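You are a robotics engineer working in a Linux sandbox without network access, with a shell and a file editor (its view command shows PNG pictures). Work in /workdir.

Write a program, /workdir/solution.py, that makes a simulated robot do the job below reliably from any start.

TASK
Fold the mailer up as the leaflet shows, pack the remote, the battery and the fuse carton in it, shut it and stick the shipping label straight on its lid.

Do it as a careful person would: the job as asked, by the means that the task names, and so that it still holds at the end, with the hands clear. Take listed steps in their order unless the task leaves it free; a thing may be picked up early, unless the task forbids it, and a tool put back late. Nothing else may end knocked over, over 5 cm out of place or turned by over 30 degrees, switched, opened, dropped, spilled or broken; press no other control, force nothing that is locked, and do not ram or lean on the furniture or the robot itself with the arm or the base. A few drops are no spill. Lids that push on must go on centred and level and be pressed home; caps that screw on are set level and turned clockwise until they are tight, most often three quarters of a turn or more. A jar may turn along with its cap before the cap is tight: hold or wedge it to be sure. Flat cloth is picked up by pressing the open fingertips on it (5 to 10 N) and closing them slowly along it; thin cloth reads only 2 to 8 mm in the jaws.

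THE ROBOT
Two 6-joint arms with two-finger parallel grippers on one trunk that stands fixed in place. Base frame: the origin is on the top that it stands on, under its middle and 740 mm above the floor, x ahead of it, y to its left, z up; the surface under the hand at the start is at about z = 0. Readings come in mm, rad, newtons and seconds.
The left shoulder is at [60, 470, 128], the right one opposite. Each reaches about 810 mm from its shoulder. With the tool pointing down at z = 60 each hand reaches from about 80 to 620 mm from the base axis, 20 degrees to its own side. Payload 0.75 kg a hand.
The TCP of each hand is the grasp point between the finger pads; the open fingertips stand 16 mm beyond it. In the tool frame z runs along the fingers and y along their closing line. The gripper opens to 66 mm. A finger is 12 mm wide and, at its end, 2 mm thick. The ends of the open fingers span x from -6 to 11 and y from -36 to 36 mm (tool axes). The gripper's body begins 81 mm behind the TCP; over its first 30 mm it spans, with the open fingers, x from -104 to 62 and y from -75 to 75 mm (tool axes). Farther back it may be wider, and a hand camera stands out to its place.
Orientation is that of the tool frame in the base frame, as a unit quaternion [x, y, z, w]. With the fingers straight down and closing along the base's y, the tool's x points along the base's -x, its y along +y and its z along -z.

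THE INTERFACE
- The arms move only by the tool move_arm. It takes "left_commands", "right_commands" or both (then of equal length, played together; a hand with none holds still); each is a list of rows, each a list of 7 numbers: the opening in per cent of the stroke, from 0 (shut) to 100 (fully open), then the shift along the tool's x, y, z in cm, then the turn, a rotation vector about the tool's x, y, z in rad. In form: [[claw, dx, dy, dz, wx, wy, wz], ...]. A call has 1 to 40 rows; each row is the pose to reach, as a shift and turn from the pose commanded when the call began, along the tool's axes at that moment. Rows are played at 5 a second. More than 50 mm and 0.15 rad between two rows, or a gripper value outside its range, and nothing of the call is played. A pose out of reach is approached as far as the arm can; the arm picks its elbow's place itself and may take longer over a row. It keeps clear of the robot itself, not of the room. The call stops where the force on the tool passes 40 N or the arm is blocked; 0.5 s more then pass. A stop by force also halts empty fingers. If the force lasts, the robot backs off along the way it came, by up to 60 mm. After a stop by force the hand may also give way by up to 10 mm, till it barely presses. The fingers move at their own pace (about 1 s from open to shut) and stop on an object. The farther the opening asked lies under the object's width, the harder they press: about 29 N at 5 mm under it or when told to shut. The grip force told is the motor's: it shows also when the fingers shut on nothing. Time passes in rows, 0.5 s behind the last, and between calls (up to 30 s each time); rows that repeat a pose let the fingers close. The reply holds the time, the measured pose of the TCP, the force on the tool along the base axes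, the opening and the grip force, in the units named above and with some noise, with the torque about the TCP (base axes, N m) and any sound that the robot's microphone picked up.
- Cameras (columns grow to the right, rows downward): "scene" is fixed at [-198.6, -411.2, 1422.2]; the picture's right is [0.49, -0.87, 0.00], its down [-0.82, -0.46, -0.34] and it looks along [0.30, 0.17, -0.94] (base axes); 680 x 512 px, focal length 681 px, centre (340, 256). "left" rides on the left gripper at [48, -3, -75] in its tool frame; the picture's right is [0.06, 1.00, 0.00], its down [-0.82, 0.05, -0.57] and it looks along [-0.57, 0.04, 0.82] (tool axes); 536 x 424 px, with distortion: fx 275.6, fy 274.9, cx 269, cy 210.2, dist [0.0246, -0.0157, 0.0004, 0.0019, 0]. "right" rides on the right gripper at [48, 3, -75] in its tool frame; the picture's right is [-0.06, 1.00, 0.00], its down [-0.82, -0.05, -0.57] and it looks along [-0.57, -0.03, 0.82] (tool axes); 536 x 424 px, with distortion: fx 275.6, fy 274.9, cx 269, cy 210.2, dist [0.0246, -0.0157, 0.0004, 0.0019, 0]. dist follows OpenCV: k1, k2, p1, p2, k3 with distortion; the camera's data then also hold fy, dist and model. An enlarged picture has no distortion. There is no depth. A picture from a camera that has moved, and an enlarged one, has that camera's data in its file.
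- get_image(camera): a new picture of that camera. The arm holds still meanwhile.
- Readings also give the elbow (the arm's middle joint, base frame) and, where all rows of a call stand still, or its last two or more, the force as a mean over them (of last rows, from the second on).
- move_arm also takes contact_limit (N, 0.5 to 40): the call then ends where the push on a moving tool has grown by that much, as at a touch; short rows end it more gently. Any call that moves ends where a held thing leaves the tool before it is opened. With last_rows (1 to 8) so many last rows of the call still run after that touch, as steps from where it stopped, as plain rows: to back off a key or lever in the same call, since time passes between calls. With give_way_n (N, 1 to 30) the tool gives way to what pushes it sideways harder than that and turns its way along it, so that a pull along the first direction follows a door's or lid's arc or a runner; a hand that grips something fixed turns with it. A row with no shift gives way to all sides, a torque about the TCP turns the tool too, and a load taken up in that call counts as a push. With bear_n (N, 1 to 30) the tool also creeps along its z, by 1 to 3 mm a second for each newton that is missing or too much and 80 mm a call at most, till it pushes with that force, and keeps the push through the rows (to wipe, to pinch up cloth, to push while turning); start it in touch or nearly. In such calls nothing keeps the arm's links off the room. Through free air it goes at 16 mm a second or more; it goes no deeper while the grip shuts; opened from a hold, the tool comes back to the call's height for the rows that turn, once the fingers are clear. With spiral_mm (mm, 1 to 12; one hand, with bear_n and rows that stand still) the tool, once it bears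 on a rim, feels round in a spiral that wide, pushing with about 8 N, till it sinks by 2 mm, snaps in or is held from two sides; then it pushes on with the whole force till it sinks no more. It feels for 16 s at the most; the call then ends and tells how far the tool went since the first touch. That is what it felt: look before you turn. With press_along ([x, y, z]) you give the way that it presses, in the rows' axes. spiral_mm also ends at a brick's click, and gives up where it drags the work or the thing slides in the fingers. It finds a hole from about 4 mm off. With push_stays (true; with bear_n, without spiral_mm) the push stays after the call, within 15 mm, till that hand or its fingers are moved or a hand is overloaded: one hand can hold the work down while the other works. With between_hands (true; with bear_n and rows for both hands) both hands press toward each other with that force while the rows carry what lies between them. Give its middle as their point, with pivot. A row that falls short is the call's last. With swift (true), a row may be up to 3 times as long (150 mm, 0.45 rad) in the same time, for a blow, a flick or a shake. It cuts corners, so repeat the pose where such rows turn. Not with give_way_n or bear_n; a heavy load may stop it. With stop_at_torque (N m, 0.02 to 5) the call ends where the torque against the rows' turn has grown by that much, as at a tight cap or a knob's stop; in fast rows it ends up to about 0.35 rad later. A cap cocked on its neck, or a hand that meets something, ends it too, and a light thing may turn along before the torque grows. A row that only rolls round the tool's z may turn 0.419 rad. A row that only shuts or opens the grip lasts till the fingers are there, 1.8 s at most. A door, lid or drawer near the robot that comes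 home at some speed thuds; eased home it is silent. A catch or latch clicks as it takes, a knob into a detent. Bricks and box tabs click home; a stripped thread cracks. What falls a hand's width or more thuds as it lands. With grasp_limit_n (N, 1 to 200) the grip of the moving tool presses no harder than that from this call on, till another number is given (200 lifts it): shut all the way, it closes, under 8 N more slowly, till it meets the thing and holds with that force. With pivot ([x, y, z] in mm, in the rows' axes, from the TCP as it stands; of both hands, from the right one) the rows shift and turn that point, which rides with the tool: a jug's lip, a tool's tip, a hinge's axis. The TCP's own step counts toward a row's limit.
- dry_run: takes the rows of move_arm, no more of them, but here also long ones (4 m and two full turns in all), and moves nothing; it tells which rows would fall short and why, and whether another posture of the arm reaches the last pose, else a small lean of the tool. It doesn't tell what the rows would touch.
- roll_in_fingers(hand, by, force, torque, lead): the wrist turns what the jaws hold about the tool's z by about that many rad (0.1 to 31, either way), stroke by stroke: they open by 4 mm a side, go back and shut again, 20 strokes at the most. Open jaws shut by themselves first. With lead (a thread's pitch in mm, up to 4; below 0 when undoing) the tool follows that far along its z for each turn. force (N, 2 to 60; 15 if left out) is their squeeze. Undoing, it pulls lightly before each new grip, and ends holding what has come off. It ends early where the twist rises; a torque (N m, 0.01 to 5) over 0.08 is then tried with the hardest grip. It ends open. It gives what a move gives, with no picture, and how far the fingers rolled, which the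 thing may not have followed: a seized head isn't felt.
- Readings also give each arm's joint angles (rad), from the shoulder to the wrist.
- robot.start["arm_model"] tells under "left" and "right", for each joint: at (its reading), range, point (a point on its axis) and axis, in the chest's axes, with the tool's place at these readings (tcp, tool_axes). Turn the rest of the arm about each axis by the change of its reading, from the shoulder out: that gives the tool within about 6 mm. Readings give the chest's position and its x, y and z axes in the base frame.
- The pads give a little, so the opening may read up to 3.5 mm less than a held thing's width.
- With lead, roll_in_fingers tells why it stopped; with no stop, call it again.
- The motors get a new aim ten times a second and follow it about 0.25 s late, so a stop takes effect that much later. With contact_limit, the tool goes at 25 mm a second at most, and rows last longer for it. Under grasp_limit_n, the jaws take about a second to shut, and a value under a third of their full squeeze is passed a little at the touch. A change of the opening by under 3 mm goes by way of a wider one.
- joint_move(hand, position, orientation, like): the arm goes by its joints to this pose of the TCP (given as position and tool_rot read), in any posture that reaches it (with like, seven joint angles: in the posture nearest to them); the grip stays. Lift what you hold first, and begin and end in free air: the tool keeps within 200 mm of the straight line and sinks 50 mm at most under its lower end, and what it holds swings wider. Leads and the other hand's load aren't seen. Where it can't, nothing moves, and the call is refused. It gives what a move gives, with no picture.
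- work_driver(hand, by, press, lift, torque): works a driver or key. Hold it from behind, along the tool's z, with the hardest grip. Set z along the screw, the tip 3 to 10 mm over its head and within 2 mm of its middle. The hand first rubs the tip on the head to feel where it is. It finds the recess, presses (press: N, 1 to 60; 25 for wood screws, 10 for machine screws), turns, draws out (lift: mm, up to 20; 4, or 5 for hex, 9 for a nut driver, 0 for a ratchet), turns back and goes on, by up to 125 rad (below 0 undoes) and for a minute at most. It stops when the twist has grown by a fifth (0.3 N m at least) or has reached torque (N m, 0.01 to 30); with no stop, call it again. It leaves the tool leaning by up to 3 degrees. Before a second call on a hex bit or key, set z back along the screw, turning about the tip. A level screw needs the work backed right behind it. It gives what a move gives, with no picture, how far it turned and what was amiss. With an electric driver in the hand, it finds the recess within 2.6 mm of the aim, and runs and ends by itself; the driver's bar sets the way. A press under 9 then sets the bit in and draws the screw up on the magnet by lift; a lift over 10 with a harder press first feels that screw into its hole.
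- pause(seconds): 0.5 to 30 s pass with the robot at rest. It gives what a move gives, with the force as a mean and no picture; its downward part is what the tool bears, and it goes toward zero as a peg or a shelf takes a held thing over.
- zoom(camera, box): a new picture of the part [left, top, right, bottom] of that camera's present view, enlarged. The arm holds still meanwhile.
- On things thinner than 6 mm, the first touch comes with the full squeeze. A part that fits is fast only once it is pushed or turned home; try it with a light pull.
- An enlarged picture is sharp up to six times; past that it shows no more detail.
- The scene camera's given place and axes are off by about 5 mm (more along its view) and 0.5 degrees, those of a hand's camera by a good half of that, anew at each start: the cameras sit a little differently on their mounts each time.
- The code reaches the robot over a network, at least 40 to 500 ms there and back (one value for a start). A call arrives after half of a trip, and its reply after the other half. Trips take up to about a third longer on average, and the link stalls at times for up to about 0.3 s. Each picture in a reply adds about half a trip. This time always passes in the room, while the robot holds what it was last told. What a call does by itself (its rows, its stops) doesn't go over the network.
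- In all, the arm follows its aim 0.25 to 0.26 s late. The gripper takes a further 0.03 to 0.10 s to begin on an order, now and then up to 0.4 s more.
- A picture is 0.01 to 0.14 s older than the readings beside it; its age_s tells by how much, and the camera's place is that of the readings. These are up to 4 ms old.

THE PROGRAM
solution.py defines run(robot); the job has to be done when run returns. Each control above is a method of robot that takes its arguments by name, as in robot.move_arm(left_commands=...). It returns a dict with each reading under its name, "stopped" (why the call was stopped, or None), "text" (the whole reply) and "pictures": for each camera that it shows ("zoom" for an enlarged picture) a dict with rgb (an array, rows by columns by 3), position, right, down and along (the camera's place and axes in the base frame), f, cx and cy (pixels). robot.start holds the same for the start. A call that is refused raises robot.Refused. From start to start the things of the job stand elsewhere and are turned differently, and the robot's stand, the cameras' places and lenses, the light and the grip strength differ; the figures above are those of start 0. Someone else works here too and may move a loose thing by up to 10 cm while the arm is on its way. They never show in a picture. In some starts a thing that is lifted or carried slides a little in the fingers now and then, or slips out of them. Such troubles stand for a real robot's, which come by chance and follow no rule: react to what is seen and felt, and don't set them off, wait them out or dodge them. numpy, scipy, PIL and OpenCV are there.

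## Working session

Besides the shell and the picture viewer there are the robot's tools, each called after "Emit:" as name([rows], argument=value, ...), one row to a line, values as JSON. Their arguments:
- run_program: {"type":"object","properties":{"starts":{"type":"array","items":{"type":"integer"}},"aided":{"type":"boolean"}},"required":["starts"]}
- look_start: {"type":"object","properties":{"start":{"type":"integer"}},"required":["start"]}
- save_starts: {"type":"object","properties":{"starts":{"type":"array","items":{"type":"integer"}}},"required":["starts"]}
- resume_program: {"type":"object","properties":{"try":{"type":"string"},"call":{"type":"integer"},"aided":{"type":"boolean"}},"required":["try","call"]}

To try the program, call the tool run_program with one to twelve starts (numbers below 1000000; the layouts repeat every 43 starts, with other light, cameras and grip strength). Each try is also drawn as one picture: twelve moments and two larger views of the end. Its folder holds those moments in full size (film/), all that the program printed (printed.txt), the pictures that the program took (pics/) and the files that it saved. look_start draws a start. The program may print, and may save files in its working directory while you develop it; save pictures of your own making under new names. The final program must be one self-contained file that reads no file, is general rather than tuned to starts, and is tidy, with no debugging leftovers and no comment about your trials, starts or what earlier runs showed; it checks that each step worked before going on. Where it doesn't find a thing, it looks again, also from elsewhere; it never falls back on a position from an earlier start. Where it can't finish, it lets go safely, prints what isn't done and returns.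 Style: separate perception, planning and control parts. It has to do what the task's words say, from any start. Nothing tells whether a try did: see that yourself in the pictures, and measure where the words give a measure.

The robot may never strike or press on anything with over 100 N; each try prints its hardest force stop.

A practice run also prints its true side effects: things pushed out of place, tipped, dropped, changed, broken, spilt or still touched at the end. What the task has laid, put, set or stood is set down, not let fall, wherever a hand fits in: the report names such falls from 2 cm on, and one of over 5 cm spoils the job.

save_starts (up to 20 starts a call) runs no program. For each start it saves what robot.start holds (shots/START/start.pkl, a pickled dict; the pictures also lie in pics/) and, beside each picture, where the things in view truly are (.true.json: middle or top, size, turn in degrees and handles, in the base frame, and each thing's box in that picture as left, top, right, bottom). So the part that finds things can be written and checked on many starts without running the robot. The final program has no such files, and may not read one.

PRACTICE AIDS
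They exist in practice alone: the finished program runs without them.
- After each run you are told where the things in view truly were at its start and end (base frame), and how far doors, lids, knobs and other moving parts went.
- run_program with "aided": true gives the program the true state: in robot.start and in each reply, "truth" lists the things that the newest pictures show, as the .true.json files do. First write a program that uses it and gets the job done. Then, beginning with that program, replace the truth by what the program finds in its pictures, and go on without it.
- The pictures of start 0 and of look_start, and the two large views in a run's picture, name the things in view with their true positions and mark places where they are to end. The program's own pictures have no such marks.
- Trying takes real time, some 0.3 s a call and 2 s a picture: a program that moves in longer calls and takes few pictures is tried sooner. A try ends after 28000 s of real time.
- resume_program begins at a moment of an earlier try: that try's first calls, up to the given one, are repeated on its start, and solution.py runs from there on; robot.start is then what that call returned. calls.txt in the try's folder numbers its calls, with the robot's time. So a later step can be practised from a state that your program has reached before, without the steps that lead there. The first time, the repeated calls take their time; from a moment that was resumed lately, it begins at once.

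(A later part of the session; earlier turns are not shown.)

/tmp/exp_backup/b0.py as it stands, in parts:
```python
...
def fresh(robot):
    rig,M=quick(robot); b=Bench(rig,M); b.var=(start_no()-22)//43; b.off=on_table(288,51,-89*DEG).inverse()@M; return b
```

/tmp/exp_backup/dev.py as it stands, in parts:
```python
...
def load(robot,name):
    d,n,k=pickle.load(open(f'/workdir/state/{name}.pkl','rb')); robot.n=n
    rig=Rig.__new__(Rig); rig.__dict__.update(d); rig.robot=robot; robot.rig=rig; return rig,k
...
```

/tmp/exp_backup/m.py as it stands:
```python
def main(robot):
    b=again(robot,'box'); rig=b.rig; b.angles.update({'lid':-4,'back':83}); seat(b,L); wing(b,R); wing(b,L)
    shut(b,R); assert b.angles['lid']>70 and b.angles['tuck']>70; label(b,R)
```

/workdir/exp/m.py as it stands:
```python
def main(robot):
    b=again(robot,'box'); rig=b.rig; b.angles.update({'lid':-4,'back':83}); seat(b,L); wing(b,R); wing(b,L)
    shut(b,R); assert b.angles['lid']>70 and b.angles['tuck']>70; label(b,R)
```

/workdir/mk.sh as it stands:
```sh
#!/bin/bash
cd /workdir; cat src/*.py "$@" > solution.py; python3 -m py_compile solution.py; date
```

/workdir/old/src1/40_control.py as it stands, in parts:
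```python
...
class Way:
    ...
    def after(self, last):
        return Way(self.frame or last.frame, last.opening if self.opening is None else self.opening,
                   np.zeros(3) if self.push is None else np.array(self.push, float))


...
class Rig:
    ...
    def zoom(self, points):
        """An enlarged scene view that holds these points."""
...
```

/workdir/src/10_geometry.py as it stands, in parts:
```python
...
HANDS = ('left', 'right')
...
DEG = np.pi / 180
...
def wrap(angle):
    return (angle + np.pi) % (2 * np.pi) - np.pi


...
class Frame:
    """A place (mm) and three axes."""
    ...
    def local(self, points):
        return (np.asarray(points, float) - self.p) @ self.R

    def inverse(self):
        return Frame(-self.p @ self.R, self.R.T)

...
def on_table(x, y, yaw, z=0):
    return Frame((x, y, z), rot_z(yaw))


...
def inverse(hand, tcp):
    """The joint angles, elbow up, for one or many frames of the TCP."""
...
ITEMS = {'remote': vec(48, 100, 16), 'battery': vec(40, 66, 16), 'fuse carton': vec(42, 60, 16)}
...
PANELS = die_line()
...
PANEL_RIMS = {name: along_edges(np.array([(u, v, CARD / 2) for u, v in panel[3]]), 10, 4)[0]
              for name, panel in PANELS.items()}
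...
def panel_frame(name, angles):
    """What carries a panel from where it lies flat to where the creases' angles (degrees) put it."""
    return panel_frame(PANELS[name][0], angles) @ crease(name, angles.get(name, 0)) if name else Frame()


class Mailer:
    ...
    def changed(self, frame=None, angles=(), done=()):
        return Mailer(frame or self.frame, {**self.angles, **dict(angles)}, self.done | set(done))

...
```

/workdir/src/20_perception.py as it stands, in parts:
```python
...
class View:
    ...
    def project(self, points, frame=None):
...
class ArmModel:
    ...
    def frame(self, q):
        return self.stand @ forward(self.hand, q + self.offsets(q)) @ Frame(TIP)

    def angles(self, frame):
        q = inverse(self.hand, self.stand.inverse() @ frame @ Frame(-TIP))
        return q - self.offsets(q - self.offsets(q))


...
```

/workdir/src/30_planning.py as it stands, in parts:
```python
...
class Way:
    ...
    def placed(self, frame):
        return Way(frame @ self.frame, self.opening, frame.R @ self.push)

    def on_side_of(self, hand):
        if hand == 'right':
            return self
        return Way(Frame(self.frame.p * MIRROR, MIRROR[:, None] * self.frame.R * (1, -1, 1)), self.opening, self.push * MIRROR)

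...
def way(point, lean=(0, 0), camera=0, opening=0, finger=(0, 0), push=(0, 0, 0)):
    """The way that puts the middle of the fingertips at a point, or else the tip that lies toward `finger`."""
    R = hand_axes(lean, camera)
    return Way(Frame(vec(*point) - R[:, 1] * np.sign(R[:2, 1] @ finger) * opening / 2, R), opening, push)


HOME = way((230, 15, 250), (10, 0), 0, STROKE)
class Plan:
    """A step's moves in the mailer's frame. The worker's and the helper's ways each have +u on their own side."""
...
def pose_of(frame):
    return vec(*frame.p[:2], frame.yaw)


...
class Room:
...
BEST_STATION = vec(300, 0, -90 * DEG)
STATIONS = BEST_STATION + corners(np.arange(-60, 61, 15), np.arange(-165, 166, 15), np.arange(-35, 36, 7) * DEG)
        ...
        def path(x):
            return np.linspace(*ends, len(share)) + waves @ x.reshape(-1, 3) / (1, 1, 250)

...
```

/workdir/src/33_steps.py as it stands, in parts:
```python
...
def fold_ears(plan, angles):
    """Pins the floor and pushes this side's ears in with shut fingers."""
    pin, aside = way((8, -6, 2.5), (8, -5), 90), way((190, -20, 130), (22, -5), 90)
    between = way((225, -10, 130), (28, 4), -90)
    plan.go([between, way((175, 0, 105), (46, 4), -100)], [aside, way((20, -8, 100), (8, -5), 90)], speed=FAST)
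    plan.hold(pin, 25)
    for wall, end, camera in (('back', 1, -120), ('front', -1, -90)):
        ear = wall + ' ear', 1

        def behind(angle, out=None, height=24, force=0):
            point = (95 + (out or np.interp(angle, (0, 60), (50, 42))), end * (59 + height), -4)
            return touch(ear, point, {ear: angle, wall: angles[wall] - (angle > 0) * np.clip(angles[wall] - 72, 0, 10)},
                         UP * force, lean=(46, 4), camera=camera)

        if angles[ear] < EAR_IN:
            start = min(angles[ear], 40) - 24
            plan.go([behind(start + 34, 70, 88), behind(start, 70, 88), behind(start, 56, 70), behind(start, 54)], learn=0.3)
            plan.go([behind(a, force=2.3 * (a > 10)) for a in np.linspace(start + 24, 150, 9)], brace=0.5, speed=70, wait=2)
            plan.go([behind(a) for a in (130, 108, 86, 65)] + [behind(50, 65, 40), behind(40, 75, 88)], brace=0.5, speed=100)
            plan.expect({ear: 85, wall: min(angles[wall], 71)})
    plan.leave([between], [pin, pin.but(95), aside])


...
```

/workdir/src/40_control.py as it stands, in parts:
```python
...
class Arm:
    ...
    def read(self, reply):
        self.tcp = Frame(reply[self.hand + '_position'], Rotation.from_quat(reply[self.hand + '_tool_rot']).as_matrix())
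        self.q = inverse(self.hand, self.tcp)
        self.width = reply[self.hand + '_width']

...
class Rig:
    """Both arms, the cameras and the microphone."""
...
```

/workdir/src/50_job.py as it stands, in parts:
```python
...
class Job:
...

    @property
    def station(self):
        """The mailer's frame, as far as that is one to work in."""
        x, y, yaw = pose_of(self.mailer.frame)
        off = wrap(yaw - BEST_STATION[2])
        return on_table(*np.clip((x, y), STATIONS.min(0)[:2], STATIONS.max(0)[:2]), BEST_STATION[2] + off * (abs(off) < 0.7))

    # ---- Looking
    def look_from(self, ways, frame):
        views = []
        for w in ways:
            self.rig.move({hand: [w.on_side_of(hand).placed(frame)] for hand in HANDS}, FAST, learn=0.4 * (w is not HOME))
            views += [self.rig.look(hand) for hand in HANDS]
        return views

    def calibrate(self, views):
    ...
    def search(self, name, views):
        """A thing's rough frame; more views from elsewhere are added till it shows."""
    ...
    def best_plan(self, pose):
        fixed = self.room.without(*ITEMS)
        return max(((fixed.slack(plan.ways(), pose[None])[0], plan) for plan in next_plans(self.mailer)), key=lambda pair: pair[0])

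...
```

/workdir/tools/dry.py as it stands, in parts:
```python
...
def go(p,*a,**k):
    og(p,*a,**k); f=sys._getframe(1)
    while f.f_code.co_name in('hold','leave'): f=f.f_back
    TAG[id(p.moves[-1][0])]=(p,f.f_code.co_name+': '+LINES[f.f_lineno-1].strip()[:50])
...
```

```bash
cd /workdir && python3 - <<'E'
p='src/33_steps.py'; s=open(p).read()
s=s.replace("for wall, end, camera in (('back', 1, -120), ('front', -1, -90)):","for wall, end, lean, camera in (('back', 1, (46, 4), -120), ('front', -1, (44, 13), -110)):")
s=s.replace("UP * force, lean=(46, 4), camera=camera)","UP * force, lean=lean, camera=camera)")
s=s.replace("""    pin, aside = way((8, -6, 2.5), (8, -5), 90), way((190, -20, 130), (22, -5), 90)
    between = way((225, -10, 130), (28, 4), -90)
    plan.go([between, way((175, 0, 105), (46, 4), -100)],""","""    pin, aside = way((8, -6, 2.5), (8, -5), 90), way((190, -20, 130), (22, -5), 60)
    between = way((225, -10, 130), (28, 8), -90)
    plan.go([between, way((175, 0, 105), (45, 9), -110)],""")
open(p,'w').write(s)
E
python3 tools/dry.py 7 16 40 11 22| cut -c1-330 | grep -v raise_front:; grep -n "def track" -A25 exp/*.py | cut -c1-200 | head -40; python3 - <<'E'
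import json,glob
for f in sorted(glob.glob('/workdir/shots/22/pics/*.true.json'))[-1:]:
    d=json.load(open(f)); d=d if isinstance(d,list) else d['things']
    for t in d[:3]+d[-4:]: print(str(t)[:330])
E
```

```text
7 STATION[ 240  105 -104] path29 cage11/11 PARK bat[303 452] slide raise_fro(l11) raise_bac(l4) fold_ears(l8) STATION[ 270  120 -104] path89 slide fold_ears(r-1) roll_side(r13) STATION[300   0 -90] path74 slide roll_side(l20) seat_rims(l42) fold_wing(l42) STATION[ 240   60 -104] path89 slide fold_wing(r26) LABEL 8('right', (60, 
   ! go_home: self.rig.move({hand: [HOME.on_side_of(hand).p ->  r:tall -38
   ! raise_back: plan.go([grip(0, 40, 110), grip(0, 40)], [pin.but( ->  r:tall 1
   ! raise_back: plan.go(helper=[pin, pin.but(4), pin.but(40), side ->  r:tall -5
   ! stick_label: plan.go([lower_tip(0.32 * free, 0.75 * free), lowe ->  HANDS -1
   ! stick_label: plan.go([lower_tip(7, 6, opening) for opening in ( ->  HANDS -1
16 STATION[300  90 -90] path51 cage13/13 PARK rem[445 377] slide raise_fro(r15) raise_bac(l9) fold_ears(l8) STATION[ 255   60 -104] path71 slide fold_ears(r-4) roll_side(r10) STATION[ 255  -90 -104] path41 slide roll_side(l15) seat_rims(l40) fold_wing(l21) fold_wing(r14) LABEL -7('right', (55, -25, 0), 0) STATION[285   0 -97] pa
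40 STATION[240 120 -97] path21 cage14/14 slide raise_fro(r6) raise_bac(l14) STATION[ 240   30 -111] path25 slide fold_ears(l39) STATION[240  90 -97] path25 slide fold_ears(r-5) roll_side(r14) STATION[270  60 -83] path87 slide roll_side(l30) seat_rims(l40) fold_wing(l25) STATION[ 240   60 -104] path106 slide fold_wing(r26) LABEL 
   ! go_home: self.rig.move({hand: [HOME.on_side_of(hand).p ->  r:tall -16
11 STATION[255  60 -97] path32 cage13/13 slide raise_fro(l15) raise_bac(l9) fold_ears(l5) fold_ears(r15) roll_side(r18) STATION[255 -90 -97] path41 slide roll_side(l44) seat_rims(l63) fold_wing(l26) fold_wing(r9) LABEL -2('right', (35, -65, 180), 1) STATION[285   0 -90] path101 slide crease_li(l22) tuck_in(r29) press_lid(r79) LA
   ! swing: self.move({hand: ways}, FAST, 0.73, learn, by ->  rq5 -3.07..-1.14
22 STATION[300  75 -83] path72 cage11/11 PARK rem[536 316] slide raise_fro(r22) raise_bac(l14) fold_ears(l7) STATION[255  60 -90] path93 PARK fus[120 280] slide fold_ears(r21) roll_side(r25) roll_side(l3) seat_rims(l86) fold_wing(l7) fold_wing(r26) LABEL 4('right', (35, -65, 180), 1) STATION[300   0 -90] path150 slide crease_li(
exp/b0.py:8:def track(b,guess={}):
exp/b0.py-9-    b.angles.update(guess)
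exp/b0.py-10-    if DRY: return
exp/b0.py-11-    for k in range(2):
exp/b0.py-12-        T=truth_pose(b.rig)
exp/b0.py-13-        if T is not None: b.M=T@b.off
exp/b0.py-14-        for n,w in NAMES.items():
exp/b0.py-15-            if ang(b.rig,w) is not None: b.angles[n]=ang(b.rig,w)
exp/b0.py-16-        if T is not None and all(ang(b.rig,NAMES[n]) is not None for n in guess): break
exp/b0.py-17-        if k==0: snap(b.rig,b.M)
exp/b0.py-18-def on(name,pt,angles,push=(0,0,0)):
exp/b0.py-19-    F=panel_frames(angles)[name]; return F(pt),F.R@vec(*push)
exp/b0.py-20-def hold(b,h,u,v,lean,cam,o=0,f=25,z=20):
exp/b0.py-21-    P=lambda z,push=None:b.way(h,(u,v,z),lean,cam,o,push=push)
exp/b0.py-22-    b.mv(h,[P(z),P(15)],learn=.4); b.mv(h,[P(2.5),P(2.5,(0,0,-f/2)),P(2.5,(0,0,-f))],speed=50)
exp/b0.py-23-def work(b,h,ways,share=.5,**k):
exp/b0.py-24-    o=OTHER[h]; down=b.rig[o].aim.push*UP
exp/b0.py-25-    ok=b.rig.move({h:ways,o:[Way(None,None,down-(0 if w.push is None else share*w.push*(1,1,0))) for w in ways]},**k); assert ok
exp/b0.py-26-def lift(b,h,name,hinge,pt,n,cam,top,N,T,side=(0,0),gap=6,t=0):
exp/b0.py-27-    n=unit(vec(*n,0)); e=vec(*pt,0); lean=n[:2]*10+side
exp/b0.py-28-    W=lambda p,push=None:b.way(h,p,lean,cam,66,n,push)
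exp/b0.py-29-    b.mv(h,[W(e+n*gap+UP*20),W(e+n*gap+UP*10)],learn=.4)
exp/b0.py-30-    work(b,h,[W(e+n*gap,-5*UP),W(e,-5*UP),W(e-n,-N*n-5*UP)],.4,speed=30); b.sh('edge',h)
exp/b0.py-31-    r=np.linalg.norm(on(name,e,{hinge:60})[0]-e)
exp/b0.py-32-    work(b,h,[W(*on(name,e-n+UP*.2,{hinge:a},-N*n+UP*T*min(1,a/12))) for a in (100/r,350/r,*np.linspace(10,top,int(top/9)))],.4,speed=50); b.sh('lift',h)
exp/b0.py-33-    if t: wait(b.rig,t)
--
exp/e11.py:8:def track(b,guess={}):
exp/e11.py-9-    b.angles.update(guess)
exp/e11.py-10-    if DRY: return
exp/e11.py-11-    for k in range(2):
exp/e11.py-12-        T=truth_pose(b.rig)
exp/e11.py-13-        if T is not None: b.M=T@b.off
exp/e11.py-14-        for n,w in NAMES.items():
exp/e11.py-15-            if ang(b.rig,w) is not None: b.angles[n]=ang(b.rig,w)
exp/e11.py-16-        if T is not None and all(ang(b.rig,NAMES[n]) is not None for n in guess): break
exp/e11.py-17-        if k==0: snap(b.rig,b.M)
exp/e11.py-18-def on(name,pt,angles,push=(0,0,0)):
exp/e11.py-19-    F=panel_frames(angles)[name]; return F(pt),F.R@vec(*push)
exp/e11.py-20-def hold(b,h,u,v,lean,cam,o=0,f=25,z=20):
{'name': 'mailer', 'centre': [288.0, 51.0, 2.0], 'size': [196.0, 118.0, 3.0], 'yaw': -89.0, 'tilt': 0, 'foot_top_z': [0.0, 3.0], 'box': [260, 214, 354, 294]}
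{'name': 'remote', 'centre': [536.0, 276.0, 8.0], 'size': [48.0, 100.0, 16.0], 'yaw': 75.0, 'tilt': 0, 'foot_top_z': [0.0, 17.0], 'box': [269, 116, 308, 150]}
{'name': 'mailer inside', 'top': [292.0, 51.0, 3.0], 'size': [152.0, 91.0], 'yaw': -89.0}
{'name': 'mailer right front ear', 'centre': [198.0, -72.0, 2.0], 'handles': [[202.0, -93.0, 2.0]], 'moves': 'turns', 'axis': [-1.0, -0.02, 0.0], 'pivot': [195.0, -46.0, 2.0], 'now': -0.0, 'shut_open': [90.0, 0.0], 'box': [311, 294, 345, 324]}
{'name': 'mailer lid', 'centre': [476.0, 55.0, 2.0], 'moves': 'turns', 'axis': [0.02, -1.0, 0.0], 'pivot': [418.0, 53.0, 2.0], 'now': -0.0, 'shut_open': [90.0, 0.0], 'box': [306, 160, 389, 209]}
{'name': 'mailer front wall', 'centre': [194.0, 49.0, 2.0], 'moves': 'turns', 'axis': [-0.02, 1.0, 0.0], 'pivot': [229.0, 50.0, 2.0], 'now': 0.0, 'shut_open': [90.0, 0.0], 'box': [243, 252, 327, 318]}
{'name': 'mailer left inner wall', 'centre': [284.0, 262.0, 2.0], 'handles': [[284.0, 289.0, 2.0]], 'moves': 'turns', 'axis': [1.0, 0.02, 0.0], 'pivot': [285.0, 227.0, 2.0], 'now': 0.0, 'shut_open': [90.0, 0.0], 'box': [212, 188, 260, 235]}
```

```bash
cd /workdir && python3 - <<'E'
p='src/50_job.py'; s=open(p).read()
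a=s.index('        """The mailer\'s frame, as far'); b=s.index('    # ---- Looking')
s=s[:a]+'''        """The frame nearest to the mailer's in which both hands have room to stand by."""
        here = pose_of(self.mailer.frame)
        poses = np.r_[[here], STATIONS] if abs(wrap(here[2] - BEST_STATION[2])) < 0.7 else STATIONS
        slack = self.fixed.slack({hand: [HOME.on_side_of(hand)] for hand in HANDS}, poses)
        return on_table(*poses[np.argmin(np.linalg.norm((poses - here)[:, :2], axis=1) + np.abs(poses[:, 2] - BEST_STATION[2])
                                         + 50 * np.maximum(-5 - slack, 0))])

'''+s[b:]
open(p,'w').write(s)
E
cat > exp/dev2.py <<'E'


# ---------------- development only ----------------
import pickle, os, sys, time, types, traceback
np.set_printoptions(precision=1, suppress=True, linewidth=200)
TRUE_NAMES = {'front': 'front wall', 'back': 'back wall', 'lid': 'lid', 'tuck': 'tuck flap'}
for _s, _w in ((1, 'right'), (-1, 'left')):
    for _k, _n in (('outer', 'outer wall'), ('rim', 'wall top'), ('inner', 'inner wall'), ('back ear', 'back ear'), ('front ear', 'front ear'), ('wing', 'lid wing')):
        TRUE_NAMES[_k, _s] = f'{_w} {_n}'
def short(n): return n[0].upper() if isinstance(n, str) else ''.join(w[0] for w in n[0].split()) + ('R' if n[1] > 0 else 'L')
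def fmt(A, lim=2.5): return ' '.join(f'{short(n)}{a:.0f}' for n, a in A.items() if abs(a) > lim)
def fpose(F): return f'({F.p[0]:.0f},{F.p[1]:.0f},{F.yaw / DEG:.1f})'
def start_no(): return int(re.search(r'start(\d+)', os.getcwd())[1])
def true_angles(T): return {n: T['mailer ' + w]['now'] for n, w in TRUE_NAMES.items() if 'mailer ' + w in T}
def true_pose(T, A):
    P, Q = [], []
    for n, w in TRUE_NAMES.items():
        if 'mailer ' + w in T:
            u, v = PANELS[n][1]
            if not isinstance(n, str): v = {'back ear': 95, 'front ear': -95, 'wing': 186}.get(n[0], 0)
            P.append(panel_frame(n, A)((u, v, 1.5))[:2]); Q.append(T['mailer ' + w]['pivot'][:2])
    if 'mailer' in T:
        t = T['mailer']; F = on_table(*t['centre'][:2], t['yaw'] * DEG)
        for u in (-60, 60): P.append((u, 0)); Q.append(F((u, 0, 0))[:2])
    if len(P) < 2: return None
    P, Q = np.array(P) @ (1, 1j), np.array(Q) @ (1, 1j)
    a = np.angle(((Q - Q.mean()) * (P - P.mean()).conj()).sum()); c = Q.mean() - P.mean() * np.exp(1j * a)
    return on_table(c.real, c.imag, a)
class Spy:
    def __init__(s, robot):
        s._r, s.start, s.Refused, s.n, s.log, s.t = robot, robot.start, robot.Refused, 0, [], 0
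        s.T, s.fresh, s.G = {}, {}, None; s.keep('start', {}, robot.start)
    def keep(s, name, k, r):
        new = {t['name']: t for t in r.get('truth') or []}
        if name == 'move_arm': s.fresh = {}
        s.T.update(new); s.fresh.update(new); s.t = r.get('time_s', s.t); s.last = r if 'left_force' in r else s.last
        pics = {c: {a: b for a, b in p.items() if a != 'rgb'} for c, p in r['pictures'].items()} if name in ('start', 'get_image', 'zoom') else {}
        s.log.append((s.n, name, k if name != 'move_arm' else None, {**{a: r[a] for a in r if a != 'pictures'}, 'pictures': pics}))
    def __getattr__(s, name):
        def f(**k):
            r = getattr(s._r, name)(**k); s.n += 1; s.keep(name, k, r)
            if name in ('move_arm', 'pause'):
                extra = [l[:150] for l in r['text'].split('\n') if l and not l.startswith(('left_', 'right_', 'chest', 'time_s', 'left joints', 'right joints', 'stops so far'))]
                if extra: say('   >>', s.n, extra)
            return r
        return f
def say(*a):
    print(*a, file=OUT, flush=True); print(*a, file=MOVES, flush=True)
def caller():
    f = sys._getframe(2)
    while f.f_code.co_name in ('hold', 'leave', 'swing'): f = f.f_back
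    return f'{f.f_code.co_name}:{f.f_lineno}'
TAGS, DATA = {}, []
_go, _move, _perform, _look, _real_fit = Plan.go, Rig.move, Rig.perform, Rig.look, fit_mailer
def go(p, *a, **k): _go(p, *a, **k); TAGS[id(p.moves[-1][1])] = (p.moves[-1], caller())
def move(rig, ways, *a, tag=None, **k):
    tag = tag or caller()
    try: _move(rig, ways, *a, **k)
    finally:
        M = JOB.mailer.frame if JOB.mailer else Frame(); o = f'#{SPY.n} {SPY.t:.0f}s {tag}'
        for h in ways:
            arm = rig[h]; o += f' {h[0]}{M.local(arm.frame.p).round().astype(int)} e{(M.R.T @ (arm.frame.p - arm.aim.frame.p))} F{(M.R.T @ SPY.last[h + "_force"]).round().astype(int)} w{arm.width:.0f}'
        t = SPY.fresh.get('mailer')
        print(re.sub(r'\[ ', '[', re.sub(' +', ' ', o)), '|', f"{t['centre']} {t['yaw']:.0f} t{t['tilt']}".replace('.0', '') if t else '', fmt(true_angles(SPY.fresh)), file=MOVES, flush=True)
def perform(rig, moves, frame=Frame()):
    for ways, how in moves:
        rig.move({h: [w.placed(frame) for w in some] for h, some in ways.items()}, tag=TAGS.get(id(how), (0, 'slide'))[1], **how)
def look(rig, hand):
    v = _look(rig, hand); v.n = SPY.n
    DATA.append(('view', SPY.n, hand, v.frame, v.q, rig[hand].mount, rig[hand].width, caller())); return v
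Plan.go, Rig.move, Rig.perform, Rig.look = go, move, perform, look
def full_truth(guess):
    for n, w in TRUE_NAMES.items():
        if SPY.T and 'mailer ' + w not in SPY.fresh and abs(guess.angles[n]) > 1:
            x, y = JOB.rig.scene.project((guess.frame @ panel_frame(n, guess.angles))(PANEL_RIMS[n].mean(0)))
            try: SPY.zoom(camera='scene', box=[int(x - 30), int(y - 30), int(x + 30), int(y + 30)])
            except SPY.Refused: pass
    A = {**guess.angles, **true_angles(SPY.fresh)}; F = true_pose(SPY.fresh, A)
    return guess.changed(SPY.G @ F, A) if F and SPY.G else None
def fit_mailer(views, expected, before):
    true = full_truth(expected); t = time.process_time()
    got = true if USE_TRUTH else _real_fit(views, expected, before)
    DATA.append(('mailer', [v.n for v in views], *(m and m.changed() for m in (expected, before, true, got)), set(true_angles(SPY.fresh))))
    o = f'  #{SPY.n} {SPY.t:.0f}s {fpose(got.frame)} d{fpose(expected.frame.inverse() @ got.frame)} ' + fmt({n: a for n, a in got.angles.items() if max(abs(a - before.angles[n]), abs(a - expected.angles[n])) > 2.5}, -1)
    if true and not USE_TRUTH: o += f' ERR{fpose(true.frame.inverse() @ got.frame)} ' + fmt({n: a - true.angles[n] for n, a in got.angles.items()}, 3.5) + f' cpu{time.process_time() - t:.0f}'
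    say(o); return got
def off_truth(name, F):
    t = SPY.T.get('shipping label' if name == 'label' else name)
    if F is None: return 'NONE'
    if not t or not SPY.G: return fpose(F)
    D = (SPY.G @ on_table(*t['centre'][:2], t['yaw'] * DEG)).inverse() @ F
    return 'err' + fpose(on_table(*D.p[:2], D.yaw if name == 'label' else wrap(2 * D.yaw) / 2))
def wrap_call(owner, name, after=None, before=None):
    f = getattr(owner, name) if owner else globals()[name]
    def g(*a, **k):
        if before: before(*a)
        r = f(*a, **k)
        if after: after(r, *a)
        return r
    setattr(owner, name, g) if owner else globals().__setitem__(name, g)
def gauge(r, job, views):
    F = true_pose(SPY.fresh, {})
    if F: SPY.G = job.mailer.frame @ F.inverse()
    say('calib', len(job.rounds[-1]), '/', len(views), fpose(job.mailer.frame), 'gauge', F and fpose(F.inverse() @ job.mailer.frame))
def checkpoint(tag):
    robot, JOB.rig.robot = JOB.rig.robot, None
    os.makedirs('ck', exist_ok=True); d = dict(JOB.__dict__); d['rig'] = {k: v for k, v in JOB.rig.__dict__.items() if k != 'scene'}
    if not os.path.exists('ck/fixed.pkl'): pickle.dump((JOB.fixed, JOB.rig.scene), open('ck/fixed.pkl', 'wb'))
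    del d['fixed']; pickle.dump((d, SPY.G, SPY.T), open(f'ck/{SPY.n}.pkl', 'wb')); JOB.rig.robot = robot
    say(f'@{SPY.n} {tag}')
def in_box():
    F = true_pose(SPY.T, {**JOB.mailer.angles, **true_angles(SPY.T)}) if JOB.mailer else None
    return ' '.join(f"{k[:3]}{F.local(t['centre']).round()} {wrap(t['yaw'] * DEG - F.yaw) / DEG:.0f} t{t.get('tilt')}" for k, t in SPY.T.items() if k in (*ITEMS, 'shipping label')).replace('.', '') if F else ''
wrap_call(Job, 'calibrate', gauge)
wrap_call(Job, 'survey', lambda r, j: say('survey', *(n[:3] + ' ' + off_truth(n, F) for n, F in {**j.items, 'label': j.label}.items())))
wrap_call(Job, 'do_step', before=lambda j, step: checkpoint(step.__name__))
wrap_call(Job, 'slide_to', before=lambda j, goal: say('  slide to', goal * (1, 1, 1 / DEG)))
wrap_call(Job, 'count', before=lambda j, *w: w[-1] in HANDS and say('  by', w[-1], f'slack {j.best_plan(pose_of(j.mailer.frame))[0]:.0f}'))
for _n in ('set_up', 'pack', 'stick'): wrap_call(Job, _n, (lambda r, j: say('  ', in_box())) if _n != 'set_up' else None, lambda j, n=_n: checkpoint(n))
wrap_call(None, 'find_thing', lambda r, v, n: say(f'  #{SPY.n} saw', n, off_truth(n, r)))
wrap_call(None, 'parking_place', lambda r, room, n, *a: say('  park', n, fpose(r)))
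wrap_call(None, 'label_options', lambda r, *a: say('  label', r and (round(r[0][0]), r[0][1:])))
_run, _Job = run, Job
def run(robot):
    global SPY, JOB, OUT, MOVES, Job, VARIANT
    mod = sys.modules['sol'] = types.ModuleType('sol')
    for n, c in list(globals().items()):
        if isinstance(c, type) and c.__module__ in (Spy.__module__, 'sol') and c is not Spy: c.__module__ = 'sol'; setattr(mod, c.__name__, c)
    SPY, OUT, MOVES, t0, VARIANT = Spy(robot), open('out.txt', 'w'), open('moves.txt', 'w'), time.time(), start_no()
    if RESUME:
        d, SPY.G, SPY.T = pickle.load(open(f'/workdir/runs/{RESUME[0]}/ck/{RESUME[1]}.pkl', 'rb')); SPY.n = RESUME[1]
        JOB, rig = _Job.__new__(_Job), Rig.__new__(Rig); rig.__dict__.update(d['rig']); JOB.__dict__.update(d); JOB.rig, rig.robot = rig, SPY
        JOB.fixed, rig.scene = pickle.load(open(f'/workdir/runs/{RESUME[0]}/ck/fixed.pkl', 'rb')); JOB.tries.clear()
    else: JOB = _Job(SPY)
    for n in ('survey', 'set_up', 'fold', 'pack', 'shut', 'stick'):
        if n not in STAGES: setattr(JOB, n, lambda: None)
    Job = lambda robot: JOB
    try: _run(SPY)
    except Exception: say(traceback.format_exc()[-900:]); print('CRASH')
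    finally:
        Job = _Job
        say(f'END {SPY.t:.0f}s real {time.time() - t0:.0f}s', fmt(true_angles(SPY.T)))
        pickle.dump((SPY.log, DATA, SPY.G), open('log.pkl', 'wb')); print('\n' * 1990)
USE_TRUTH, RESUME, STAGES = True, None, 'survey set_up fold pack shut stick'
E
cat > tools/out.sh <<'E'
#!/bin/bash
# out.sh [run] : condensed logs of a batch
cd /workdir; N=${1:-$(ls runs | tail -1 | cut -c1-3)}; for R in runs/${N}*; do echo "== $R"; cat $R/out.txt <(grep -v '^ *$' $R/printed.txt) | cut -c1-${W:-200} | tr -s ' ' | tr '\n' ';' | sed 's/;@/\n@/g'; echo; done; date
E
chmod +x tools/out.sh; echo "STAGES='survey set_up'" > exp/m.py; ./mk.sh exp/dev2.py exp/m.py; df -h /workdir | tail -1; du -sh runs
```

```text
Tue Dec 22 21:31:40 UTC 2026
/dev/vda        252G  2.2G   80G   3% /
381M	runs
```

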